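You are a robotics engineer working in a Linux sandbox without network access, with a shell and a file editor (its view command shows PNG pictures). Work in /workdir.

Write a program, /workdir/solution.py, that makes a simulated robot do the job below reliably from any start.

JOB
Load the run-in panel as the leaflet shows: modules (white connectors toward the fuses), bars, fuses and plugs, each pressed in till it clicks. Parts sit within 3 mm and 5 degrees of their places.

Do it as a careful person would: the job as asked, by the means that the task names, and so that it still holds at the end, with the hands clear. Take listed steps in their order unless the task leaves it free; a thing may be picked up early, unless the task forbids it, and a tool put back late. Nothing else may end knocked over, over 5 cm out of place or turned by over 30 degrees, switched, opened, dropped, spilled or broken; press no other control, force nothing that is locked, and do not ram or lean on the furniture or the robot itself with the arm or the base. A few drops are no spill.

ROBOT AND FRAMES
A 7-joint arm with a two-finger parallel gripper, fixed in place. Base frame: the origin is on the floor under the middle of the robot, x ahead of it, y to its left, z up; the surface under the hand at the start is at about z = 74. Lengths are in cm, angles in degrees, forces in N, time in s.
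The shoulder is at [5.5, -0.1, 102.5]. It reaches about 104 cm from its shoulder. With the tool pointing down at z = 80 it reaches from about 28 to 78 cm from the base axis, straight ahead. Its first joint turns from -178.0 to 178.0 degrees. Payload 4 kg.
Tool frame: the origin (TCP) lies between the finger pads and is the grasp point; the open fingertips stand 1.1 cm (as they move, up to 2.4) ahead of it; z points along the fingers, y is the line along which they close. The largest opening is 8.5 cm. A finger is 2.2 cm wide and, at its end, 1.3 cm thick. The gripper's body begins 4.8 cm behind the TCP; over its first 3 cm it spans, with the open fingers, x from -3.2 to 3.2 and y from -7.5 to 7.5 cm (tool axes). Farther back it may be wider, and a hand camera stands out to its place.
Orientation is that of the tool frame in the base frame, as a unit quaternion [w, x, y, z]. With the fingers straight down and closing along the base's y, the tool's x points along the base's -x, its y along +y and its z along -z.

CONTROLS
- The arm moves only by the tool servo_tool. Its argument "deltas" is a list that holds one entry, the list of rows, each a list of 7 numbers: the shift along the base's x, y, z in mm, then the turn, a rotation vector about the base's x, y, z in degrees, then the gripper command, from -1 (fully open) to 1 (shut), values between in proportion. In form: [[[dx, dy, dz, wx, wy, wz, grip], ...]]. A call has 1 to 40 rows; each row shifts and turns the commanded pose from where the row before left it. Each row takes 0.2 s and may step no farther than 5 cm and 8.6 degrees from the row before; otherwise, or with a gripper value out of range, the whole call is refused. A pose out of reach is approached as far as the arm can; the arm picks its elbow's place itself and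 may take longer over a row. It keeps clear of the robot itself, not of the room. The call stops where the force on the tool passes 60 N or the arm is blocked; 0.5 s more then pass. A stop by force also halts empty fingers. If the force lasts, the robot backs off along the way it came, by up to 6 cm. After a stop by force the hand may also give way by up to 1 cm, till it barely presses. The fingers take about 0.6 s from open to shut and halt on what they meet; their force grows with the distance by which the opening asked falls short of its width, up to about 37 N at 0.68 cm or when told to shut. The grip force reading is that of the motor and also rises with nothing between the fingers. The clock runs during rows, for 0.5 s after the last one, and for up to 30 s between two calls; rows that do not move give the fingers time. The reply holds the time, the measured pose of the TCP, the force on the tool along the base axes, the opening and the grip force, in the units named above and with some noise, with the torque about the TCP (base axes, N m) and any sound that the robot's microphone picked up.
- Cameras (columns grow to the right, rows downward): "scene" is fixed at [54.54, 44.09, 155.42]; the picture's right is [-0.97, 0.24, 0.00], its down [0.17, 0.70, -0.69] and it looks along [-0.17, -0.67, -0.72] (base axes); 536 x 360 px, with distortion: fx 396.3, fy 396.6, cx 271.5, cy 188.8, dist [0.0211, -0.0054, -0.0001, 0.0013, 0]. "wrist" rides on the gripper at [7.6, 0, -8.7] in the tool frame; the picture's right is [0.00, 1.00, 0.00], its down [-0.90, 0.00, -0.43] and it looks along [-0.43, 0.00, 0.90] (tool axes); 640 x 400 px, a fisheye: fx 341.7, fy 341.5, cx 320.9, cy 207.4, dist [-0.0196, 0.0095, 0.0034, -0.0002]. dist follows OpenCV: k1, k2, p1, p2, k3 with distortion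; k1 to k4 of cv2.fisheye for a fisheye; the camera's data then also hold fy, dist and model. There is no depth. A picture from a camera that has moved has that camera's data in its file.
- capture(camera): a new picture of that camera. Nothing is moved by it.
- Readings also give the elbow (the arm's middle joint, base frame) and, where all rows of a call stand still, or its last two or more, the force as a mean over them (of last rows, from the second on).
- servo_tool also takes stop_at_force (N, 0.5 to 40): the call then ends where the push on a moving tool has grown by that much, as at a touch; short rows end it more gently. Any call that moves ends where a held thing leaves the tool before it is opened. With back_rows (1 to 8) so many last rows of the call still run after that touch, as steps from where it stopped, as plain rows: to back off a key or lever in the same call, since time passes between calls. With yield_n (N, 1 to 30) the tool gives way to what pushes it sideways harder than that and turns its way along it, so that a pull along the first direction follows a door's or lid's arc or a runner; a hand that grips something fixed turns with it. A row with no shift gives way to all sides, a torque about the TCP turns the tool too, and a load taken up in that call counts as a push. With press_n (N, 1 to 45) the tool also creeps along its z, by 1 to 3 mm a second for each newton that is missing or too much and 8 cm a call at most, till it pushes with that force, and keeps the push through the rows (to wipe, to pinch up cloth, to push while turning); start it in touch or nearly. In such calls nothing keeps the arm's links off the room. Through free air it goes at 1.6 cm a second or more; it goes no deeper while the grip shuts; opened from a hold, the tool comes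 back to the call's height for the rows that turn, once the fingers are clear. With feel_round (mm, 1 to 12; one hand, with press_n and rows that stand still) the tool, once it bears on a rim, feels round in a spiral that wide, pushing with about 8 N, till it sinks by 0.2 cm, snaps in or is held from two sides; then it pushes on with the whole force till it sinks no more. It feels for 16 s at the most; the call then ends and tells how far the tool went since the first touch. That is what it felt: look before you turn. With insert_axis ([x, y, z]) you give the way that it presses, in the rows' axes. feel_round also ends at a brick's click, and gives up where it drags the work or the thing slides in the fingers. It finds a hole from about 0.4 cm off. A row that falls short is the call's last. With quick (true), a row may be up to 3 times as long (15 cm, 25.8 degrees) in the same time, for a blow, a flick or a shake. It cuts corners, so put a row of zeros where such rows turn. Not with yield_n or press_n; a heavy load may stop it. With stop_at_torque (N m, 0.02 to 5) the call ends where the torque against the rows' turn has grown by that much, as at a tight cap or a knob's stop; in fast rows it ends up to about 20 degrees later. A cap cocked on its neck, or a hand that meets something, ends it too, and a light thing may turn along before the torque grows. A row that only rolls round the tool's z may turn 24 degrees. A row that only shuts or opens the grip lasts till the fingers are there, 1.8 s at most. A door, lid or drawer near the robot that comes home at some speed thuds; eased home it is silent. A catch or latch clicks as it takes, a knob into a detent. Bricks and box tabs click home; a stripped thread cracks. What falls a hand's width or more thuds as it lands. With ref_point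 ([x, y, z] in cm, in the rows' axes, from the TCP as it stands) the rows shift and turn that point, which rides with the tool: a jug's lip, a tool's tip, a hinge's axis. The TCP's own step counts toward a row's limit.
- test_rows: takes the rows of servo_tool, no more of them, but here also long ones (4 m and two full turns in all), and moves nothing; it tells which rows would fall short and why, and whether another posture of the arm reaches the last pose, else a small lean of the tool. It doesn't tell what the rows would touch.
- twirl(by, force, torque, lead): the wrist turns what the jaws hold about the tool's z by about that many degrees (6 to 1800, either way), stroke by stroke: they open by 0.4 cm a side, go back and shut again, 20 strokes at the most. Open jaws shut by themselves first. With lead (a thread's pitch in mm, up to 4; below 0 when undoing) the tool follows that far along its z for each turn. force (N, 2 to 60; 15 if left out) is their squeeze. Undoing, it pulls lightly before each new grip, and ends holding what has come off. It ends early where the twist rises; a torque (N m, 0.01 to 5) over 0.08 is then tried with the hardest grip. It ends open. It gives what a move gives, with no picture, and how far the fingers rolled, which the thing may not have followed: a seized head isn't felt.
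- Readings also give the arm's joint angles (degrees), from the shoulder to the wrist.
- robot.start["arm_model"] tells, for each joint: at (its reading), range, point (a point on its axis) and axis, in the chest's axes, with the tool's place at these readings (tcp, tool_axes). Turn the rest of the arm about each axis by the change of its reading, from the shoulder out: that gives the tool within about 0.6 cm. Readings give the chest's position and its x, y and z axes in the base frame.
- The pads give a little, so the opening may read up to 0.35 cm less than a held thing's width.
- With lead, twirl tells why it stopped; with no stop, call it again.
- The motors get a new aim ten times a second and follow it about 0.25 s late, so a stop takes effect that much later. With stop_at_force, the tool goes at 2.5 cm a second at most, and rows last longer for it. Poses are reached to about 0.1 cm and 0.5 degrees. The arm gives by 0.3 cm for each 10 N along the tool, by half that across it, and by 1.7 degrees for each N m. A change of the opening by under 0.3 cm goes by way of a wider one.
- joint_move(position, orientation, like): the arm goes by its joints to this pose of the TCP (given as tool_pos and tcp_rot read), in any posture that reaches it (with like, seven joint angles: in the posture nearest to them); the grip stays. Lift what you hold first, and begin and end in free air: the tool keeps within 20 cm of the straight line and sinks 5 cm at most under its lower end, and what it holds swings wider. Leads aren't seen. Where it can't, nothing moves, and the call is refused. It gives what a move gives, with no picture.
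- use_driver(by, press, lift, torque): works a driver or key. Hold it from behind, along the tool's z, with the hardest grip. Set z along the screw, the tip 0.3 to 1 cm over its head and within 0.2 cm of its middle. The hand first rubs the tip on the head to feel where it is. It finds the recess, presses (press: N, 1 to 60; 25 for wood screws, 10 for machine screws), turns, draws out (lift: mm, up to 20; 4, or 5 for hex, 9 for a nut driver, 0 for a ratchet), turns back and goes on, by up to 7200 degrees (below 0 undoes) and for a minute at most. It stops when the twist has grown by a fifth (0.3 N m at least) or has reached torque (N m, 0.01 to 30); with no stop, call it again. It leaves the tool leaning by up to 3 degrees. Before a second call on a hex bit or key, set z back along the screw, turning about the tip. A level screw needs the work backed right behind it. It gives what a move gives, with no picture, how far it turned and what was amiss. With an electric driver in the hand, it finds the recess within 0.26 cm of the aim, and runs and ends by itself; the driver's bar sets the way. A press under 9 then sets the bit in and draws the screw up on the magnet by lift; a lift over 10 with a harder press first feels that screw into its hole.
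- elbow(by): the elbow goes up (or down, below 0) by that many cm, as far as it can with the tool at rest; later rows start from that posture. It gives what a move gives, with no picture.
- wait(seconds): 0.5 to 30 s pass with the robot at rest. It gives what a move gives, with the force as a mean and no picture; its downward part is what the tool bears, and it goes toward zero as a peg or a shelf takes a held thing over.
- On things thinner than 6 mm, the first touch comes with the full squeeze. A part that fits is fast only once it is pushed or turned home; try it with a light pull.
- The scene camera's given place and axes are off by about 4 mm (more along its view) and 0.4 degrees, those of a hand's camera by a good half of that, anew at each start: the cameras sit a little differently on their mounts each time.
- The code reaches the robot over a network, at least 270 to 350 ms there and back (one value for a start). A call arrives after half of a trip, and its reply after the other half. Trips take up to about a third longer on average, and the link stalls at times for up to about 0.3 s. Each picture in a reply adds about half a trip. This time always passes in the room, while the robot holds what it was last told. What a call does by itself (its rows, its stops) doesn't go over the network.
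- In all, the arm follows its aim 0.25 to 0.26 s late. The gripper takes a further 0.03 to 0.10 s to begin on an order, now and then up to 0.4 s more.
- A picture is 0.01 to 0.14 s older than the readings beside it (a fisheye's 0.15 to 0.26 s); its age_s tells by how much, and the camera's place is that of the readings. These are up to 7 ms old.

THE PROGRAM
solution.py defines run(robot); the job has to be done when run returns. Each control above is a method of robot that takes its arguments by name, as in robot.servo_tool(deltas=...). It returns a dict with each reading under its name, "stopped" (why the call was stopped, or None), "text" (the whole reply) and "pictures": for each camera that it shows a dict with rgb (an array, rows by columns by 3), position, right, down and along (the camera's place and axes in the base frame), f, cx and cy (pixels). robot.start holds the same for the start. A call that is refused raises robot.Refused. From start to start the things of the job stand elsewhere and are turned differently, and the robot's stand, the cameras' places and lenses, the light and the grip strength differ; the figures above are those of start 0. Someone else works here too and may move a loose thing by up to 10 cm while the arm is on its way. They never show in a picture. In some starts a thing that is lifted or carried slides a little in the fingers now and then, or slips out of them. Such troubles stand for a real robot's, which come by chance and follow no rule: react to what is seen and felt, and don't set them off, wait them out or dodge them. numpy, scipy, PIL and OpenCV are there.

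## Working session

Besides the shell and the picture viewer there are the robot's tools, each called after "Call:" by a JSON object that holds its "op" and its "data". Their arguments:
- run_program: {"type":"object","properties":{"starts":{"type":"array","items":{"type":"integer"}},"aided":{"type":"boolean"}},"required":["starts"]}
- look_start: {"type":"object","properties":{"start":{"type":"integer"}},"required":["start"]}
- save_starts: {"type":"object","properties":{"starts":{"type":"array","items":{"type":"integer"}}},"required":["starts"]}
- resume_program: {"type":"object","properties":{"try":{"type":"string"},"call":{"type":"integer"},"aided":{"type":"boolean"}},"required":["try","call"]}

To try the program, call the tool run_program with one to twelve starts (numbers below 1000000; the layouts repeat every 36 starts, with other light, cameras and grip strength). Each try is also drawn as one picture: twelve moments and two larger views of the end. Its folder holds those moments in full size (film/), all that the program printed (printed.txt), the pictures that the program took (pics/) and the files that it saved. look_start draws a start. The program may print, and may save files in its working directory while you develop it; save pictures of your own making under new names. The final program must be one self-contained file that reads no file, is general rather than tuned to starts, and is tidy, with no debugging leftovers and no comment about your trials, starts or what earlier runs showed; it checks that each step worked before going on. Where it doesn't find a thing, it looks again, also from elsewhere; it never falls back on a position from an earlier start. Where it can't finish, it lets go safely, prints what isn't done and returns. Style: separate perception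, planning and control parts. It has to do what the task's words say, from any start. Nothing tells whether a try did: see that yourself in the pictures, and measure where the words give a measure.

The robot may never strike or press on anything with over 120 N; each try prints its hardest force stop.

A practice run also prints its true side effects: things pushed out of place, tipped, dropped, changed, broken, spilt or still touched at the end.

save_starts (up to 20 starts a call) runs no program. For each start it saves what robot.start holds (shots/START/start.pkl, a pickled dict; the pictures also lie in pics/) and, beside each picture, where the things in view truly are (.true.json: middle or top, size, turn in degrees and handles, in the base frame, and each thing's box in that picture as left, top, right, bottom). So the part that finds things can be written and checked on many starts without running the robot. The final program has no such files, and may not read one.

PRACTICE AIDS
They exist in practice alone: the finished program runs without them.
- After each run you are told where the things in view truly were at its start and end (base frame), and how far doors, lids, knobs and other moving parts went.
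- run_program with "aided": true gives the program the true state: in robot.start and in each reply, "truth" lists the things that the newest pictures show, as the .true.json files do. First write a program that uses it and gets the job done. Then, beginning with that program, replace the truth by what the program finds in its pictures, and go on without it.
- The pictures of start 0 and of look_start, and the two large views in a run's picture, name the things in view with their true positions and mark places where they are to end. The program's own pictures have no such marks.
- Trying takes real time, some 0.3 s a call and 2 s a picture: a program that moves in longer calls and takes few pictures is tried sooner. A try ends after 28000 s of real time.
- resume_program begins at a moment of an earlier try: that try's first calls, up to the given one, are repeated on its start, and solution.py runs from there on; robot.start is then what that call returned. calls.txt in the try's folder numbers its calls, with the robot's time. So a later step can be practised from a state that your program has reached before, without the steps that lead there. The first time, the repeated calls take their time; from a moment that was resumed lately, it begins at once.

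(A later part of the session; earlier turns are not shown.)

```bash
cd /workdir; ls -la src dev; wc -l src/*.py; cat build.sh
```

```text
dev:
total 212
drwxr-xr-x  3 agent agent  4096 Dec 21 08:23 .
drwxr-xr-x 10 agent agent  4096 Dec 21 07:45 ..
drwxr-xr-x  2 agent agent  4096 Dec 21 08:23 __pycache__
-rw-r--r--  1 agent agent 26050 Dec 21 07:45 coarse.pkl
-rw-r--r--  1 agent agent  2177 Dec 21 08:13 ds.py
-rw-r--r--  1 agent agent  1319 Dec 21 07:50 dv.py
-rw-r--r--  1 agent agent  5858 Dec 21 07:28 lib.py
-rw-r--r--  1 agent agent   828 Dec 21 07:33 m_cal.py
-rw-r--r--  1 agent agent  3116 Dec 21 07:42 m_more.py
-rw-r--r--  1 agent agent  1709 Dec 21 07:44 m_more2.py
-rw-r--r--  1 agent agent  1727 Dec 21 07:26 m_panel.py
-rw-r--r--  1 agent agent  1970 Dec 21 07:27 m_parts.py
-rw-r--r--  1 agent agent  4798 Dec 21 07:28 metro.py
-rw-r--r--  1 agent agent   678 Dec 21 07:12 mont.py
-rw-r--r--  1 agent agent  1282 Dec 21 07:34 panel.pkl
-rw-r--r--  1 agent agent  1274 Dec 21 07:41 panel2.pkl
-rw-r--r--  1 agent agent  1778 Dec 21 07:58 rec.py
-rw-r--r--  1 agent agent   908 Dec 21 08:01 replay.py
-rw-r--r--  1 agent agent 64215 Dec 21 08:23 sol.py
-rw-r--r--  1 agent agent  1008 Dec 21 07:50 t1.py
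-rw-r--r--  1 agent agent   405 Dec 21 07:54 t2.py
-rw-r--r--  1 agent agent   643 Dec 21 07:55 t3.py
-rw-r--r--  1 agent agent   611 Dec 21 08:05 t4.py
-rw-r--r--  1 agent agent   720 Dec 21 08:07 t5.py
-rw-r--r--  1 agent agent   848 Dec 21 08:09 t6.py
-rw-r--r--  1 agent agent  1266 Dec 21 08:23 t7.py
-rw-r--r--  1 agent agent   184 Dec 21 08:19 t8.py
-rw-r--r--  1 agent agent   359 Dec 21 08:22 t9.py
-rw-r--r--  1 agent agent  1825 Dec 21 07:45 t_find.py
-rw-r--r--  1 agent agent   532 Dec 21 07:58 x_survey.py

src:
total 84
drwxr-xr-x  2 agent agent  4096 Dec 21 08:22 .
drwxr-xr-x 10 agent agent  4096 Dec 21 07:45 ..
-rw-r--r--  1 agent agent  3000 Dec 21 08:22 10_geometry.py
-rw-r--r--  1 agent agent 10681 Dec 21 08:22 20_models.py
-rw-r--r--  1 agent agent  8751 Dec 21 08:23 30_view.py
-rw-r--r--  1 agent agent  7165 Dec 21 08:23 40_fit.py
-rw-r--r--  1 agent agent  6808 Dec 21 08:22 50_fixtures.py
-rw-r--r--  1 agent agent  7498 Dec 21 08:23 60_parts.py
-rw-r--r--  1 agent agent  3493 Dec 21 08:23 65_world.py
-rw-r--r--  1 agent agent 11172 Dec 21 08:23 70_reach.py
-rw-r--r--  1 agent agent  2464 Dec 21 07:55 80_arm.py
-rw-r--r--  1 agent agent  3183 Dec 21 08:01 90_job.py
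  100 src/10_geometry.py
  213 src/20_models.py
  182 src/30_view.py
  130 src/40_fit.py
  128 src/50_fixtures.py
  151 src/60_parts.py
   66 src/65_world.py
  199 src/70_reach.py
   53 src/80_arm.py
   69 src/90_job.py
 1291 total
#!/bin/bash
cd /workdir; cat src/[0-9]*.py > dev/sol.py; python3 -m py_compile dev/sol.py || exit 1
if [ "$1" = final ]; then cp dev/sol.py solution.py; elif [ -n "$1" ]; then cat dev/sol.py "$1" > solution.py; fi
```

```bash
cd /workdir; cat src/00*.py src/10_geometry.py src/20_models.py
```

```text
"""Loads the run-in panel: modules, hold-down bars, fuses and plugs.

The file has five parts: geometry, models of the things, perception, planning
and control.  Lengths are in cm, angles in degrees, forces in N.  A pose is a
4 x 4 matrix that takes a thing's own frame to the base frame.
"""
import itertools
import re

import cv2
import numpy as np
from scipy.optimize import linear_sum_assignment
from scipy.spatial import cKDTree
from scipy.spatial.transform import Rotation

# =============================================================================
# Geometry
# =============================================================================

X, Y, Z = np.eye(3)


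def turn(rotvec):
    """The rotation matrix (or matrices) of a rotation vector in degrees."""
    return Rotation.from_rotvec(rotvec, degrees=True).as_matrix()


def rotvec_of(rotation):
    return Rotation.from_matrix(rotation).as_rotvec(degrees=True)


def pose_of(rotation=None, position=(0, 0, 0)):
    rotation = np.eye(3) if rotation is None else rotation
    position = np.asarray(position, float)
    pose = np.zeros(np.broadcast_shapes(rotation.shape[:-2], position.shape[:-1]) + (4, 4))
    pose[..., :3, :3], pose[..., :3, 3], pose[..., 3, 3] = rotation, position, 1
    return pose


def inverse(pose):
    back = np.swapaxes(pose[..., :3, :3], -1, -2)
    return pose_of(back, -(back @ pose[..., :3, 3:])[..., 0])


def carry(pose, points):
    """Points given in a thing's frame, as the pose (or each of many) places them."""
    points = np.asarray(points, float)
    if pose.ndim == 2:
        return points @ pose[:3, :3].T + pose[:3, 3]
    if points.ndim == 1:
        return pose[..., :3, :3] @ points + pose[..., :3, 3]
    return np.swapaxes((pose[:, :3].reshape(-1, 4) @ np.c_[points, np.ones(len(points))].T).reshape(len(pose), 3, -1), 1, 2)


def shifted(pose, shift):
    moved = np.array(pose)
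    moved[..., :3, 3] += shift
    return moved


def gap_between(a, b):
    """Distance and angle from one pose to another."""
    return length(a[:3, 3] - b[:3, 3]), length(rotvec_of(a[:3, :3] @ b[:3, :3].T))


def heading(vector):
    return np.degrees(np.arctan2(vector[1], vector[0]))


def angle_between(a, b):
    return np.degrees(np.arccos(np.clip(dot(unit(a), unit(b)), -1, 1)))


def dot(a, b):
    return np.einsum("...i,...i->...", a, b)


def length(vectors):
    return np.sqrt(dot(vectors, vectors))


def unit(vectors):
    return vectors / (length(vectors)[..., None] + 1e-12)


def upended(up):
    """The least turn that brings the direction `up` to the vertical."""
    axis = np.cross(up, Z) if np.abs(up[:2]).max() > 1e-6 else X
    return turn(unit(axis) * angle_between(up, Z))


def spread(low, high, step):
    """Evenly spaced values from low to high, both included, at most step apart."""
    return np.linspace(low, high, int(np.ceil((high - low) / step - 1e-6)) + 1)


def lattice(*axes):
    return np.stack(np.meshgrid(*axes, indexing="ij"), -1).reshape(-1, len(axes))


# =============================================================================
# Models of the things, as painted boxes
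# =============================================================================

class Shape:
    """A rigid thing made of boxes (paint, x0, x1, y0, y1, z0, z1) in its own frame.

    Its edges are sampled every `step` cm for fitting to pictures.  `solids` are
    further boxes that take up room but make no edge worth looking for.
    """

    def __init__(self, boxes, step, solids=()):
        self.paints = [box[0] for box in boxes]
        self.boxes = self._corners([box[1:] for box in boxes])
        self.solids = self._corners([box[1:] for box in boxes] + list(solids))
        self.low, self.high = self.solids[:, 0].min(0), self.solids[:, 1].max(0)
        self.centre = (self.low + self.high) / 2
        self.radius = np.linalg.norm(self.high - self.low) / 2
        self.outline = np.unique(np.vstack([lattice(*(spread(*span, 2.0) for span in box.T)) for box in self.solids
                                            if np.ptp(box, axis=0).min() > 0.09]), axis=0)
        self.edge_points, self.edge_tangents = self._sample_edges(step)
        self.surfaces = {}

    @staticmethod
    def _corners(spans):
        return np.array(spans, float).reshape(-1, 3, 2).transpose(0, 2, 1)

    def _sample_edges(self, step):
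        points, tangents = [], []
        for box, axis in itertools.product(self.boxes, range(3)):
            low, high = box[:, axis]
            if high - low < 0.3:
                continue
            count = max(1, round((high - low) / step))
            axes = list(box.T)
            axes[axis] = low + 0.08 + (high - low - 0.16) * (np.arange(count) + 0.5) / count
            points.append(lattice(*axes))
            tangents.append(np.tile(np.eye(3)[axis], (4 * count, 1)))
        return np.vstack(points), np.vstack(tangents)

    def surface(self, step):
        """Points on the faces of all its boxes."""
        if step not in self.surfaces:
            faces = [lattice(*(span if other == axis else spread(*span, step) for other, span in enumerate(box.T)))
                     for box in self.solids for axis in range(3)]
            self.surfaces[step] = np.vstack(faces).astype(np.float32)
        return self.surfaces[step]

    def patches(self, step):
        """Its outer faces cut into small patches: their middles, their normals times their areas, their paints."""
        middles, normals, paints = [], [], []
        for (box, paint), axis, side in itertools.product(zip(self.boxes, self.paints), range(3), range(2)):
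            size = box[1] - box[0]
            counts = np.where(np.arange(3) == axis, 1, np.ceil(size / step)).astype(int)
            axes = [low + span * (np.arange(count) + 0.5) / count for low, span, count in zip(box[0], size, counts)]
            axes[axis] = box[side, axis:axis + 1]
            points, normal = lattice(*axes), np.eye(3)[axis] * (2 * side - 1)
            area = size.prod() / size[axis] / len(points)
            points = points[(self.depth(points + 0.002 * normal) < 0) & (area > 0.004)]
            middles.append(points)
            normals.append(np.tile(normal * area, (len(points), 1)))
            paints += [paint] * len(points)
        return np.vstack(middles), np.vstack(normals), np.array(paints)

    def depth(self, points):
        """How deep points lie inside the thing; below zero outside it."""
        inside = np.minimum(points[..., None, :] - self.solids[:, 0],
                            self.solids[:, 1] - points[..., None, :])
        return inside.min(-1).max(-1)


def block(paint, x, y, half_x, half_y, z0, z1):
    return (paint, x - half_x, x + half_x, y - half_y, y + half_y, z0, z1)


def decal(paint, x, y, half_x, half_y, z):
    return block(paint, x, y, half_x, half_y, z, z + 0.004)


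def module_shape(colour):
    """Its +x end carries the white connector, and under that the tongue."""
    return Shape([block(colour, 0, 0, 2.3, 1.6, 0, 0.87),
                  block("pale", -0.8, 0, 1.12, 1.02, 0.87, 1.3),
                  decal(colour, -0.8, 0, 1.02, 0.92, 1.3),
                  block("pale", 1.72, 0, 0.37, 1.0, 0.87, 1.35),
                  decal("hollow", 1.72, 0, 0.28, 0.91, 1.35),
                  block("hollow", 0.86, 0.14, 0.27, 0.37, 0.87, 0.95),
                  block("dark", 1.2, 0, 0.45, 1.05, -0.48, 0)], 0.3)


def fuse_shape(colour):
    return Shape([block(colour, 0, 0, 0.25, 0.94, 0, 1.23),
                  block("metal", 0, 0.47, 0.05, 0.23, -0.64, 0),
                  block("metal", 0, -0.47, 0.05, 0.23, -0.64, 0)], 0.14)


def plug_shape(colour):
    return Shape([block(colour, 0, 0, 0.77, 1.57, 0.03, 2.37),
                  block("dark", 0, 0, 0.38, 0.98, -0.6, 0.03)], 0.25)


def bar_shape(_):
    return Shape([block("metal", 0, 0, 11.7, 0.69, 0, 0.8),
                  block("dark", 0, 0, 2.0, 0.59, 0.8, 1.97),
                  decal("hole", 10.8, 0, 0.27, 0.27, 0.8),
                  decal("hole", -10.8, 0, 0.27, 0.27, 0.8)], 0.45)


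class Kind:
    """What the parts of one sort have in common.

    hold: the box of the shape that the fingers take it by.
    jaws: the axes along which the fingers may close on that box.
    press: the point on top where it is pressed home.
    entry: how far above its seat it first meets the panel.
    lying: about how high its colour shows as it lies on the bench.
    rests: the directions of its frame that can point up as it lies on the bench.
    """

    def __init__(self, name, shape, hold, jaws, press, entry, lying, rests, symmetric=True):
        self.name, self.shape, self.hold, self.jaws = name, shape, hold, jaws
        self.press, self.entry, self.symmetric = np.array(press, float), entry, symmetric
        self.lying, self.rests = lying, unit(np.array(rests, float))


MODULE = Kind("module", module_shape, 0, (1, 0), (1.2, 0, 1.35), 0.5, 1.0,
              [(0.145, 0, 1), (0, 0, -1), Y, -Y, X, -X], symmetric=False)
BAR = Kind("bar", bar_shape, 1, (1, 0), (0, 0, 1.97), 1.25, 0.8, [Z, Y])
FUSE = Kind("fuse", fuse_shape, 0, (1, 0), (0, 0, 1.23), 0.65, 0.45, [X, Y, Z, -Z])
PLUG = Kind("plug", plug_shape, 0, (1, 0), (0, 0, 2.37), 0.6, 2.2, [Z, X, Y, -Z])

# The leaflet's steps, in their order: the kind of part, and its colours.
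STEPS = [(MODULE, ["green"] * 3), (MODULE, ["blue"] * 3), (MODULE, ["red"] * 3),
         (BAR, ["metal"] * 3), (FUSE, ["pink", "orange", "purple"]), (PLUG, ["white", "yellow"])]

# The panel's frame lies on the board under the middle module, x toward the fuses.
BOARD_HEIGHT = 1.4
ROWS = (-6.6, 0, 6.6)
POST_X, POST_SHOULDER = 10.8, 2.0
# Per socket: kind, middle, half size and height; then the middle and half size of its label.
SOCKETS = ([(MODULE, (x, y, 2.4, 1.7, 0.55), (x, y - 2.63, 1.39, 0.3))
            for y in ROWS for x in (-6.2, 0, 6.2)]
           + [(FUSE, (14.1, y, 0.6, 1.3, 0.76), (14.1, y - 2.18, 1.0, 0.53)) for y in ROWS]
           + [(PLUG, (18.1, y, 0.9, 1.7, 0.66), (18.1, y - 2.39, 1.42, 0.45)) for y in (-3.6, 3.6)])
PANEL = Shape(
    [block("tan", 3.8, 0, 16.37, 10.37, -0.16, 0), decal("label", 0, 9.6, 5.0, 0.62, 0)]
    + [block("dark", *body[:4], 0, body[4]) for _, body, _ in SOCKETS]
    + [decal("label", *label, 0) for _, _, label in SOCKETS], 1.0,
    solids=[(-13.1, 20.7, -10.9, 10.9, -BOARD_HEIGHT, -0.1), (-15.3, 22.9, -1.2, 1.2, -BOARD_HEIGHT, -1.0),
            (-14.7, 22.3, -0.5, 0.5, -1.0, -0.6)]
    + [block("", x, y, 0.35, 0.35, 0, 0.25)[1:] for x in (-11.9, 19.5) for y in (-9.7, 9.7)]
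    + [block("", x, y, half, half, 0, top)[1:] for x in (-POST_X, POST_X) for y in ROWS
       for half, top in ((0.6, POST_SHOULDER), (0.3, 3.2))])

# The bench: about how high it is, and in the panel's frame its extent and spots to survey it from.
BENCH_HEIGHT = 74.0
BENCH_X, BENCH_Y = (-58.0, 65.0), (-21.5, 48.0)
SURVEY_SPOTS = [(-16, -8), (-40, -6), (-38, 18), (-12, 17), (18, 17), (46, 20), (48, -4), (24, -8)]

# The emptied module carrier, fuse stand and bar rest.
RACKS = [Shape([block("dark", 0, 0, 9.7, 9.1, 0, 0.7)]
               + [block("dark", x, y, 2.4, 1.7, 0.7, 1.25) for x in (-6.4, 0, 6.4) for y in (-6, 0, 6)], 1.0),
         Shape([block("dark", 0, 0, 11, 2.6, 0, 0.58)]
               + [block("dark", x, 0, 0.6, 1.3, 0.58, 1.38) for x in (-9.2, -5.2, -1.2)]
               + [block("dark", x, 0, 0.9, 1.7, 0.58, 1.33) for x in (3.65, 8.85)], 0.8),
         Shape([block("dark", 0, 0, 6.9, 3, 0, 0.4)]
               + [block("dark", x, 0, 0.6, 6.6, 0, 1.2) for x in (-7.5, 7.5)], 0.8)]

# The leaflet's frame lies at the middle of its lower edge, y up the sheet.
LEAFLET_LEAN = 57.0
LEAFLET = Shape([block("pale", 0, 15, 21, 15, -0.3, 0)], 2.0)

# ---- The hand, in the tool's frame ----

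CAMERA_AT = np.array([7.6, 0, -8.7])
FULL_GAP = 8.5
PAD_HALF_WIDTH = 1.1
DOWN = np.diag([-1.0, 1.0, -1.0])


def fingertip(gap):
    """How far the fingertips stand ahead of the TCP; they swing forward as they shut."""
    return np.sqrt(5.7 ** 2 - (gap / 2 - 0.5) ** 2) - 3.2


def finger_outlines(gap):
    """Clouds of points whose outlines cover what the hand's camera sees of the fingers."""
    inner, tip = gap / 2, fingertip(gap)
    pad = np.vstack([lattice((-1.1, 1.1), (inner, inner + 0.75), (tip, tip - 3.8)),
                     lattice((-0.8, 0.8), [inner + 1.3], (tip - 0.7, tip - 3.8))])
    link = lattice((-1.4, 1.4), (inner + 0.5, inner + 2.3), (tip - 3.0, tip - 4.6))
    knuckle = lattice((-2.0, 2.0), (0.5 * inner + 0.5, inner + 3.6), (tip - 4.2, -4.8, -8.0))
    return [cloud * [1, side, 1] for cloud in (pad, link, knuckle) for side in (-1, 1)]


def finger_boxes(gap):
    """Both fingers, as boxes that widen from the pads back to the knuckles."""
    inner, tip = gap / 2, fingertip(gap)
    boxes = []
    for half_x, y0, y1, z0, z1 in ((PAD_HALF_WIDTH, inner, inner + 1.3, tip - 3.8, tip),
                                   (0.8, inner + 1.0, inner + 1.75, tip - 3.8, tip - 1.5),
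                                   (2.0, inner + 0.3, inner + 2.3, -4.8, tip - 3.8),
                                   (1.4, inner + 1.0, inner + 3.4, -4.8, tip - 4.6)):
        boxes += [("dark", -half_x, half_x, y0, y1, z0, z1), ("dark", -half_x, half_x, -y1, -y0, z0, z1)]
    return boxes


PALM_BOXES = [block("dark", 0, 0, 3.2, 3.8, -7.8, -4.8), block("dark", 0, 0, 2.0, 7.5, -10.5, -4.8)]
WRIST_BOXES = [block("dark", 0, 0, 4.3, 4.3, -14, -7.8), block("dark", -5.0, 0, 1.5, 2.0, -14, -8),
               block("dark", 8.0, 0, 2.2, 1.8, -13, -7.8), block("pale", 5.5, 0, 3.0, 4.8, -19, -13.5),
               block("pale", 0, 0, 4.8, 4.8, -25, -14), block("pale", 0, 0, 6.0, 6.0, -36, -25)]

cat: 'src/00*.py': No such file or directory
```

```bash
cd /workdir; cat src/30_view.py src/40_fit.py src/50_fixtures.py
```

```text
# =============================================================================
# Perception: pictures
# =============================================================================

# Per paint: hue, how far the hue may stray, and the least saturation.
HUES = {"red": (357, 15, 0.35), "green": (148, 35, 0.3), "blue": (218, 22, 0.35),
        "pink": (337, 16, 0.17), "orange": (19, 10, 0.42), "purple": (274, 24, 0.27),
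        "yellow": (51, 10, 0.42), "tan": (36, 11, 0.33)}
# Per paint without a hue: how much brighter than the bench it is, at the least and for certain.
COLOURLESS = {"white": (1.05, 1.3), "metal": (0.98, 1.2)}


def ramp(values, low, high):
    return np.clip((values - low) / (high - low), 0, 1)


class Tints:
    """Tells how well an array of colours goes with each paint, from 0 to 1."""

    def __init__(self, colours):
        hsv = cv2.cvtColor(np.float32(colours).reshape(1, -1, 3), cv2.COLOR_RGB2HSV) if colours.size else colours
        self.hue, self.saturation, self.value = np.moveaxis(hsv.reshape(colours.shape), -1, 0)

    def __call__(self, paint):
        hue, saturation, value = self.hue, self.saturation, self.value
        if paint in HUES:
            middle, width, least = HUES[paint]
            return (ramp(np.abs((hue - middle + 180) % 360 - 180), 1.4 * width, 0.8 * width)
                    * ramp(saturation, 0.6 * least, 1.2 * least) * ramp(value * saturation, 0.05, 0.12))
        neutral = ramp(saturation, 0.42, 0.22)
        if paint == "dark":
            return ramp(value, 0.72, 0.52) * ramp(value * saturation, 0.22, 0.12)
        if paint == "white":
            return neutral * ramp(value, 0.55, 0.75)
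        if paint == "pale":
            return ramp(saturation, 0.6, 0.3) * ramp(value, 0.4, 0.65)
        if paint == "metal":
            return neutral * ramp(value, 0.3, 0.5)
        if paint in ("hollow", "hole"):
            return ramp(value, 1.1, 0.75)
        return np.ones_like(value)


def lookup(image, pixels, interpolation=cv2.INTER_LINEAR):
    """The image's values at an array of (column, row) places; zero outside it."""
    count = pixels.size // 2
    width = max(1, min(count, 4096))
    rows = -(-max(count, 1) // width)
    places = np.zeros((rows * width, 2), np.float32)
    places[:count] = pixels.reshape(-1, 2)
    values = cv2.remap(image, places.reshape(rows, width, 2), None, interpolation)
    return values.reshape((-1,) + image.shape[2:])[:count].reshape(pixels.shape[:-1] + image.shape[2:])


def cast(boxes, origin, rays):
    """Per ray: the distance to the first box that it meets, that box and the axis of the face."""
    slope = 1 / np.where(np.abs(rays) < 1e-9, 1e-9, rays).T[:, :, None]
    a, b = ((boxes[:, side] - origin).T[:, None] * slope for side in (0, 1))
    enter = np.minimum(a, b)
    near = enter.max(0)
    near[(near > np.maximum(a, b).min(0)) | (near < 0)] = np.inf
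    first = np.arange(len(rays)), near.argmin(1)
    return near[first], np.where(np.isfinite(near[first]), first[1], -1), enter[:, first[0], first[1]].argmax(0)


class Lens:
    """Maps between a camera's own frame and its pixels."""

    def __init__(self, picture):
        self.focal = np.array([picture["f"], picture.get("fy", picture["f"])])
        self.middle = np.array([picture["cx"], picture["cy"]])
        self.dist = np.array(picture.get("dist", np.zeros(5)), float)
        self.fisheye = picture.get("model") == "fisheye"
        self.size = np.array(picture["rgb"].shape[1::-1])

    def project(self, points):
        x, y, depth = points[..., 0], points[..., 1], points[..., 2]
        if self.fisheye:
            k1, k2, k3, k4 = self.dist
            radius = np.sqrt(x * x + y * y) + 1e-9
            angle = np.minimum(np.arctan2(radius, depth), 1.5)
            square = angle * angle
            factor = angle / radius * (1 + square * (k1 + square * (k2 + square * (k3 + square * k4))))
            x, y = x * factor, y * factor
        else:
            k1, k2, p1, p2, k3 = self.dist
            x, y = (np.clip(side / np.maximum(depth, 1e-3), -1.5, 1.5) for side in (x, y))
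            square = x * x + y * y
            factor = 1 + square * (k1 + square * (k2 + square * k3)) + 2 * (p2 * x + p1 * y)
            x, y = x * factor + p2 * square, y * factor + p1 * square
        return np.stack([x * self.focal[0] + self.middle[0], y * self.focal[1] + self.middle[1]], -1)

    def rays(self, pixels):
        matrix = np.array([[self.focal[0], 0, self.middle[0]], [0, self.focal[1], self.middle[1]], Z])
        undistort = cv2.fisheye.undistortPoints if self.fisheye else cv2.undistortPoints
        plane = undistort(np.array(pixels, float).reshape(-1, 1, 2), matrix, self.dist)[:, 0]
        return unit(np.c_[plane, np.ones(len(plane))]).reshape(np.shape(pixels)[:-1] + (3,))


class View:
    """One picture and the place of its camera.

    A view of the hand's camera also has the tool's pose and the fingers' gap.
    `mount` is the correction that calibration has found for the camera's given place.
    """

    def __init__(self, picture, tool=None, gap=FULL_GAP, mount=None):
        axes = np.array([picture[name] for name in ("right", "down", "along")], float).T
        self.given = pose_of(Rotation.from_matrix(axes).as_matrix(), picture["position"])
        self.lens, self.tool, self.gap = Lens(picture), tool, gap
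        self.rgb = np.ascontiguousarray(picture["rgb"][..., :3])
        self.grey = self._bench_colour()
        self.backdrop = self._bench_light()
        self.remount(np.eye(4) if mount is None else mount)

    def remount(self, mount):
        self.pose = self.given @ mount
        self.eye = self.pose[:3, 3]
        self.room = self._unmasked()

    def _bench_colour(self):
        pixels = self.rgb[::4, ::4].reshape(-1, 3).astype(np.float32) + 1
        light = pixels.mean(1)
        grey = (np.ptp(pixels, axis=1) < 0.25 * light) & (light > 0.55 * np.percentile(light, 85))
        if grey.mean() < 0.03:
            return np.full(3, np.percentile(light, 75), np.float32)
        return np.median(pixels[grey] / light[grey, None], 0) * np.median(light[grey])

    def _bench_light(self):
        """How bright the bare bench is across the picture, at an eighth of its size."""
        tints = Tints(cv2.resize(self.rgb, None, fx=1 / 8, fy=1 / 8, interpolation=cv2.INTER_AREA) / self.grey)
        light = 1.0
        for slack in (0.3, 0.18, 0.12):
            bare = np.float32((tints.saturation < 0.12) & (np.abs(tints.value / light - 1) < slack)) + 1e-3
            light = cv2.GaussianBlur(bare * np.maximum(tints.value, 0.75), (0, 0), 4) / cv2.GaussianBlur(bare, (0, 0), 4)
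        return light

    def _unmasked(self):
        """One where the picture shows the room, zero on the fingers and at its border."""
        mask = np.zeros(self.rgb.shape[:2], np.uint8)
        mask[3:-3, 3:-3] = 1
        for cloud in finger_outlines(self.gap) if self.tool is not None else []:
            outline = cv2.convexHull(np.round(self.project(carry(self.tool, cloud))).astype(np.int32))
            cv2.fillConvexPoly(mask, outline, 0)
            cv2.polylines(mask, [outline], True, 0, 3)
        return mask

    def project(self, points):
        return self.lens.project((points - self.eye) @ self.pose[:3, :3])

    def slopes(self, points):
        """The pixels of points, and how they change with each of a point's coordinates."""
        pixels = self.project(points[..., None, :] + np.vstack([np.zeros(3), 0.01 * np.eye(3)]))
        return pixels[..., 0, :], (pixels[..., 1:, :] - pixels[..., :1, :]) / 0.01

    def rays(self, pixels):
        return self.lens.rays(pixels) @ self.pose[:3, :3].T

    def on_plane(self, pixels, height):
        rays = self.rays(pixels)
        return self.eye + rays * (height - self.eye[2]) / np.minimum(rays[..., 2:], -1e-3)

    def scale_at(self, point):
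        """Pixels per cm there."""
        return self.lens.focal[0] / length(point - self.eye)

    def shows(self, pixels):
        return lookup(self.room, pixels, cv2.INTER_NEAREST) > 0

    def colours(self, pixels, interpolation=cv2.INTER_LINEAR):
        """White-balanced colours, with the bench at a brightness of about one."""
        return lookup(self.rgb, pixels, interpolation) / self.grey

    def evidence(self, paint, pixels):
        """From -1 to 1, whether these pixels show a paint; white and metal count where they outshine the bench."""
        tints = Tints(self.colours(pixels))
        if paint not in COLOURLESS:
            return 2 * tints(paint) - 1
        shine = tints.value / np.maximum(lookup(self.backdrop, (pixels + 0.5) / 8 - 0.5), 0.75)
        return 2 * ramp(shine, *COLOURLESS[paint]) * ramp(tints.saturation, 0.35, 0.2) - 1


# =============================================================================
# Perception: fitting the edges of a shape to pictures
# =============================================================================

# Paints that stand out from whatever lies behind them.
DISTINCT = set(HUES) | {"dark"}


class Edges:
    """The edges that a shape shows to one view at a pose, and the paints on both their sides."""

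    def __init__(self, shape, pose, view, hidden=None):
        self.view = view
        eye = carry(inverse(pose), view.eye)
        points, tangents = shape.edge_points, shape.edge_tangents
        rays = unit(points - eye)
        keep = (view.shows(view.project(carry(pose, points))) & (np.abs(dot(rays, tangents)) < 0.95)
                & (cast(shape.boxes, eye, rays)[0] > length(points - eye) - 0.02))
        if hidden is not None:
            keep[keep] = ~hidden(view, carry(pose, points[keep]))
        points, tangents, rays = points[keep], tangents[keep], rays[keep]
        across = unit(np.cross(tangents, rays)) * 0.6 / view.lens.focal[0]
        (_, box_a, face_a), (_, box_b, face_b) = (cast(shape.boxes, eye, rays + side * across) for side in (-1, 1))
        names = np.array(shape.paints + [""])
        real = (names[box_a] != names[box_b]) | (face_a != face_b) & (box_a >= 0)
        self.points, self.tangents = points[real], tangents[real]
        self.sides = names[box_a][real], names[box_b][real]
        # An edge between two faces of one paint may be too faint to see.
        self.worth = np.where(self.sides[0] == self.sides[1], 0.35, 1.0)

    def measure(self, pose, reach):
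        """Looks across each edge, `reach` pixels each way, for the step that suits it best.

        Sets `offsets` (pixels from each edge to its step), `merit` (how much the step is to be
        trusted) and `gains` (pixels that the edge moves that way per cm along each base axis).
        """
        view, self.places = self.view, carry(pose, self.points)
        pixels, slopes = view.slopes(self.places)
        along = unit(np.einsum("ni,nij->nj", self.tangents @ pose[:3, :3].T, slopes))
        normals = along[:, ::-1] * [1, -1]
        self.gains = dot(slopes, normals[:, None])
        offsets = np.arange(-np.ceil(reach) - 2, np.ceil(reach) + 2.01, 0.5)
        line = pixels[:, None] + offsets[:, None] * normals[:, None]
        interpolation = cv2.INTER_CUBIC if reach <= 2 else cv2.INTER_LINEAR
        profile = sum(view.colours(line + side * along[:, None], interpolation) for side in (-0.7, 0.7)) / 2
        slope = length(profile[:, 4:] - profile[:, :-4]) / 2
        before, step, after = slope[:, :-2], slope[:, 1:-1], slope[:, 2:]
        place = offsets[3:-3] + 0.25 * np.clip((before - after) / (before - 2 * step + after - 1e-9), -1, 1)
        peaks = np.nonzero((step >= before) & (step > after))
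        merit = np.zeros(step.shape)
        merit[peaks] = (step[peaks] / (step[peaks] + 0.04) * np.exp(-2 * (place[peaks] / reach) ** 2)
                        * self._suits(profile[:, :-6][peaks], peaks[0], 0) * self._suits(profile[:, 6:][peaks], peaks[0], 1)
                        * view.shows(line[:, 3:-3][peaks]))
        best = np.arange(len(pixels)), merit.argmax(1)
        self.offsets, self.merit = place[best], merit[best]
        return self

    def _suits(self, colours, rows, side):
        """How well the colours on one side of these edges go with what should be there."""
        own, other, tints = self.sides[side], self.sides[1 - side], Tints(colours)
        suits = np.ones(len(rows))
        for name in set(own) - {""}:
            suits = np.where((own == name)[rows], 0.1 + 0.9 * tints(name), suits)
        for name in set(other) & DISTINCT:
            suits = np.where(((other == name) & (own == ""))[rows], 1 - 0.8 * tints(name), suits)
        return suits

    def response(self, frame):
        """Pixels that each edge moves per cm along, and per degree about, the axes of a frame."""
        levers = np.cross(self.places - frame[:3, 3], self.gains)
        return np.hstack([self.gains @ frame[:3, :3], np.radians(levers @ frame[:3, :3])])


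def nudged(pose, step):
    """The pose after a small shift and turn (six numbers) in its own frame."""
    return pose @ pose_of(turn(step[3:]), step[:3])


def solve(edges, responses, reaches, step, spreads):
    """Robust least squares: carries a step on to put the edges where they were found, within about `spreads`."""
    scales = np.concatenate([np.full(len(e.points), reach / 2) for e, reach in zip(edges, reaches)])
    slopes, offsets = np.vstack(responses) / scales[:, None], np.concatenate([e.offsets for e in edges]) / scales
    merit, change = np.concatenate([e.merit * e.worth for e in edges]), np.zeros(len(step))
    for _ in range(6):
        weight = merit / (1 + 4 * (offsets - slopes @ change) ** 2)
        normal = slopes.T @ (slopes * weight[:, None]) + np.diag(np.power(spreads, -2.0))
        change = np.linalg.solve(normal, slopes.T @ (weight * offsets) - step / np.square(spreads))
    return step + change


def support(shape, pose, views, hidden=None):
    """The share of the shape's edges that the views bear out at this pose."""
    edges = [Edges(shape, pose, view, hidden).measure(pose, 2.0) for view in views]
    return sum(e.merit @ e.worth for e in edges) / (sum(e.worth.sum() for e in edges) + 5)


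def fit(shape, pose, views, spreads, reach=0.6, hidden=None, axes=None):
    """The pose near the given one at which the shape's edges lie on those in the views.

    `spreads` tells how far it may be off along and about each of the `axes` (its own, if none are
    given), `reach` how many cm an edge may be off at first.
    """
    frame = pose_of(pose[:3, :3] if axes is None else axes, carry(pose, shape.centre))
    relative, step = inverse(frame) @ pose, np.zeros(6)
    for shares in ((1, 0.7, 0.45), (0.25, 0.12, 0)) if reach > 0.25 else ((1, 0.5, 0),):
        edges = [Edges(shape, pose, view, hidden) for view in views]
        for share in shares:
            reaches = [max(2.0, share * reach * view.scale_at(frame[:3, 3])) for view in views]
            responses = [e.measure(pose, r).response(nudged(frame, step)) for e, r in zip(edges, reaches)]
            step = solve(edges, responses, reaches, step, spreads)
            pose = nudged(frame, step) @ relative
    return pose


def calibrate(panel, views):
    """The level panel's pose and the hand camera's mount, from views of the panel from different sides."""
    spreads = (2, 2, 1, 0.003, 0.003, 3, 0.4, 0.4, 0.4, 0.5, 0.5, 0.5)
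    step = np.zeros(12)
    for reach in (12, 9, 6, 4, 3, 2, 2):
        pose = nudged(panel, step[:6])
        for view in views:
            view.remount(nudged(np.eye(4), step[6:]))
        edges = [Edges(PANEL, pose, view).measure(pose, reach) for view in views]
        responses = [np.hstack([e.response(pose), -e.response(e.view.pose)]) for e in edges]
        step = solve(edges, responses, [reach] * len(views), step, spreads)
    for view in views:
        view.remount(nudged(np.eye(4), step[6:]))
    return nudged(panel, step[:6]), nudged(np.eye(4), step[6:])


# =============================================================================
# Perception: the panel, its labels, the racks and the leaflet
# =============================================================================

class Plan:
    """A grid of cells laid on a level plane: pictures as they would be from straight above."""

    def __init__(self, frame, xs, ys, cell):
        self.frame, self.cell = frame, cell
        flat = lattice(np.arange(*xs, cell), np.arange(*ys, cell))
        self.points = carry(frame, np.c_[flat, np.zeros(len(flat))]).reshape(len(np.arange(*xs, cell)), -1, 3)

    def mean(self, views, paint, hidden=None):
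        """The views' evidence for a paint in each cell, near views counting for more; NaN where none shows it."""
        total, weights = np.zeros((2,) + self.points.shape[:2], np.float32)
        for view in views:
            distance = length(self.points - view.eye)
            cells = np.nonzero(distance < 2.2 * (view.eye[2] - self.points[..., 2]))
            pixels = view.project(self.points[cells])
            weight = view.shows(pixels) * (30 / distance[cells]) ** 4
            if hidden is not None:
                weight *= ~hidden(view, self.points[cells])
            total[cells] += weight * view.evidence(paint, pixels)
            weights[cells] += weight
        return total / np.where(weights > 0, weights, np.nan)

    def peaks(self, scores, apart, least):
        """The cells with the highest scores, in order, each some way from those before it."""
        scores = np.nan_to_num(scores, nan=-1)
        while scores.max() > least:
            cell = np.unravel_index(scores.argmax(), scores.shape)
            yield cell
            scores[length((self.points - self.points[cell])[..., :2]) < apart] = -1

    def matches(self, values, pattern, radius, yaws, least):
        """Poses at which `pattern`, a function of a thing's own points, fits the values; the best first."""
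        steps = np.arange(-int(radius / self.cell), int(radius / self.cell) + 1) * self.cell
        offsets = lattice(steps, steps, [0])
        values = np.nan_to_num(values)
        best, best_yaw = np.full(values.shape, -1.0), np.zeros(values.shape)
        for yaw in yaws:
            kernel = pattern(offsets @ turn(Z * yaw)).reshape(len(steps), -1).astype(np.float32)
            score = cv2.filter2D(values, -1, kernel / np.abs(kernel).sum(), borderType=cv2.BORDER_CONSTANT)
            best_yaw[score > best] = yaw
            best = np.maximum(best, score)
        for cell in self.peaks(best, 2.5, least):
            yield pose_of(self.frame[:3, :3] @ turn(Z * best_yaw[cell]), self.points[cell])


def sharpest(views, point, count):
    """The few views that show a point best."""
    ring = point + 1.5 * turn(Z * np.arange(0, 360, 60)[:, None])[:, 0]
    merits = np.array([view.shows(view.project(ring)).mean() ** 2 * view.scale_at(point) for view in views])
    return [views[i] for i in np.argsort(-merits)[:count] if merits[i] > 0.3 * merits.max()]


def covers(boxes, points, margin=0.0):
    """Whether points lie over any of the boxes."""
    flat = points[..., None, :2]
    return ((flat > boxes[:, 0, :2] - margin) & (flat < boxes[:, 1, :2] + margin)).all(-1).any(-1)


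def find_panel(views, plan, yaws):
    """The panel's rough pose by its tan board, or None."""
    board, sockets = PANEL.boxes[:1], PANEL.boxes[np.array(PANEL.paints) == "dark"]

    def pattern(points):
        return 2.0 * (covers(board, points) & ~covers(sockets, points)) - covers(board, points, 2.5)

    return next(plan.matches(plan.mean(views, "tan"), pattern, 27, yaws, 0.35), None)


def find_racks(bench, views):
    """The dark racks that stand on the bench, as (shape, pose)."""
    plan = Plan(shifted(bench, 0.7 * Z), BENCH_X, (BENCH_Y[0], 35), 0.4)
    dark = plan.mean(views, "dark")
    dark[covers(PANEL.solids, carry(inverse(bench), plan.points))] = -1
    racks = []
    for shape in RACKS:
        def pattern(points):
            return 2.0 * covers(shape.boxes, points) - covers(shape.boxes, points, 1.2)

        for pose in itertools.islice(plan.matches(dark, pattern, shape.radius + 2, np.arange(-88, 90, 4), 0.15), 4):
            near = sharpest(views, pose[:3, 3], 3)
            pose = fit(shape, shifted(pose, -0.7 * Z), near, (1, 1, 0.001, 0.001, 0.001, 3), 1.0)
            if support(shape, pose, near) > 0.33:
                dark[covers(shape.boxes, carry(inverse(pose), plan.points), 0.4)] = -1
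                racks.append((shape, pose))
                break
    return racks


def find_leaflet(bench, views):
    """The pose at which the outline of the sheet parts bright paper from what lies behind it."""
    half, length = LEAFLET.high[:2]
    across, up = spread(2 - half, half - 2, 2.5), spread(2, length - 2, 3)
    rim = np.vstack([lattice(across, [0, length], [0]), lattice([-half, half], up, [0])])
    inward = -0.7 * np.where(np.abs(rim - LEAFLET.centre) > [half - 1, length / 2 - 1, 1], np.sign(rim - LEAFLET.centre), 0)
    best = np.array([3.0, 28.0, 0.0])
    for reach, step in (((12, 10, 14), (1.5, 1, 2)), ((1.5, 1, 2), (0.5, 0.25, 0.5))):
        trials = best + lattice(*(spread(-r, r, s) for r, s in zip(reach, step)))
        poses = bench @ pose_of(turn(Z * trials[:, 2:]) @ turn(X * LEAFLET_LEAN), trials * [1, 1, 0] + 0.3 * Z)
        score = 0
        for view in views:
            inside, outside = (view.project(carry(poses, rim + side * inward)) for side in (1, -1))
            step = (view.colours(inside) - view.colours(outside))[..., 0]
            score = score + (np.clip(step, -0.2, 0.2) * view.shows(inside) * view.shows(outside)).sum(1)
        best, pose = trials[score.argmax()], poses[score.argmax()]
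    return pose


def read_labels(panel, views):
    """The seats of all parts as (kind, colour, pose), each colour read off the label by its socket."""
    seats = [(BAR, "metal", panel @ pose_of(None, (0, y, POST_SHOULDER))) for y in ROWS]
    for kind in (MODULE, FUSE, PLUG):
        colours = [colour for step_kind, step in STEPS if step_kind is kind for colour in step]
        sockets = [socket[1:] for socket in SOCKETS if socket[0] is kind]
        likeness = np.zeros((len(sockets), len(colours)))
        for row, (_, (x, y, half_x, half_y)) in enumerate(sockets):
            patch = Plan(panel, (x - 0.9 * half_x, x + 0.9 * half_x), (y - 0.6 * half_y, y + 0.7 * half_y), 0.1)
            for column, colour in enumerate(colours):
                likeness[row, column] = np.nan_to_num(patch.mean(views, colour), nan=-1).mean()
        for row, column in zip(*linear_sum_assignment(likeness, maximize=True)):
            x, y, _, _, top = sockets[row][0]
            seats.append((kind, colours[column], panel @ pose_of(None, (x, y, top))))
    return seats
```

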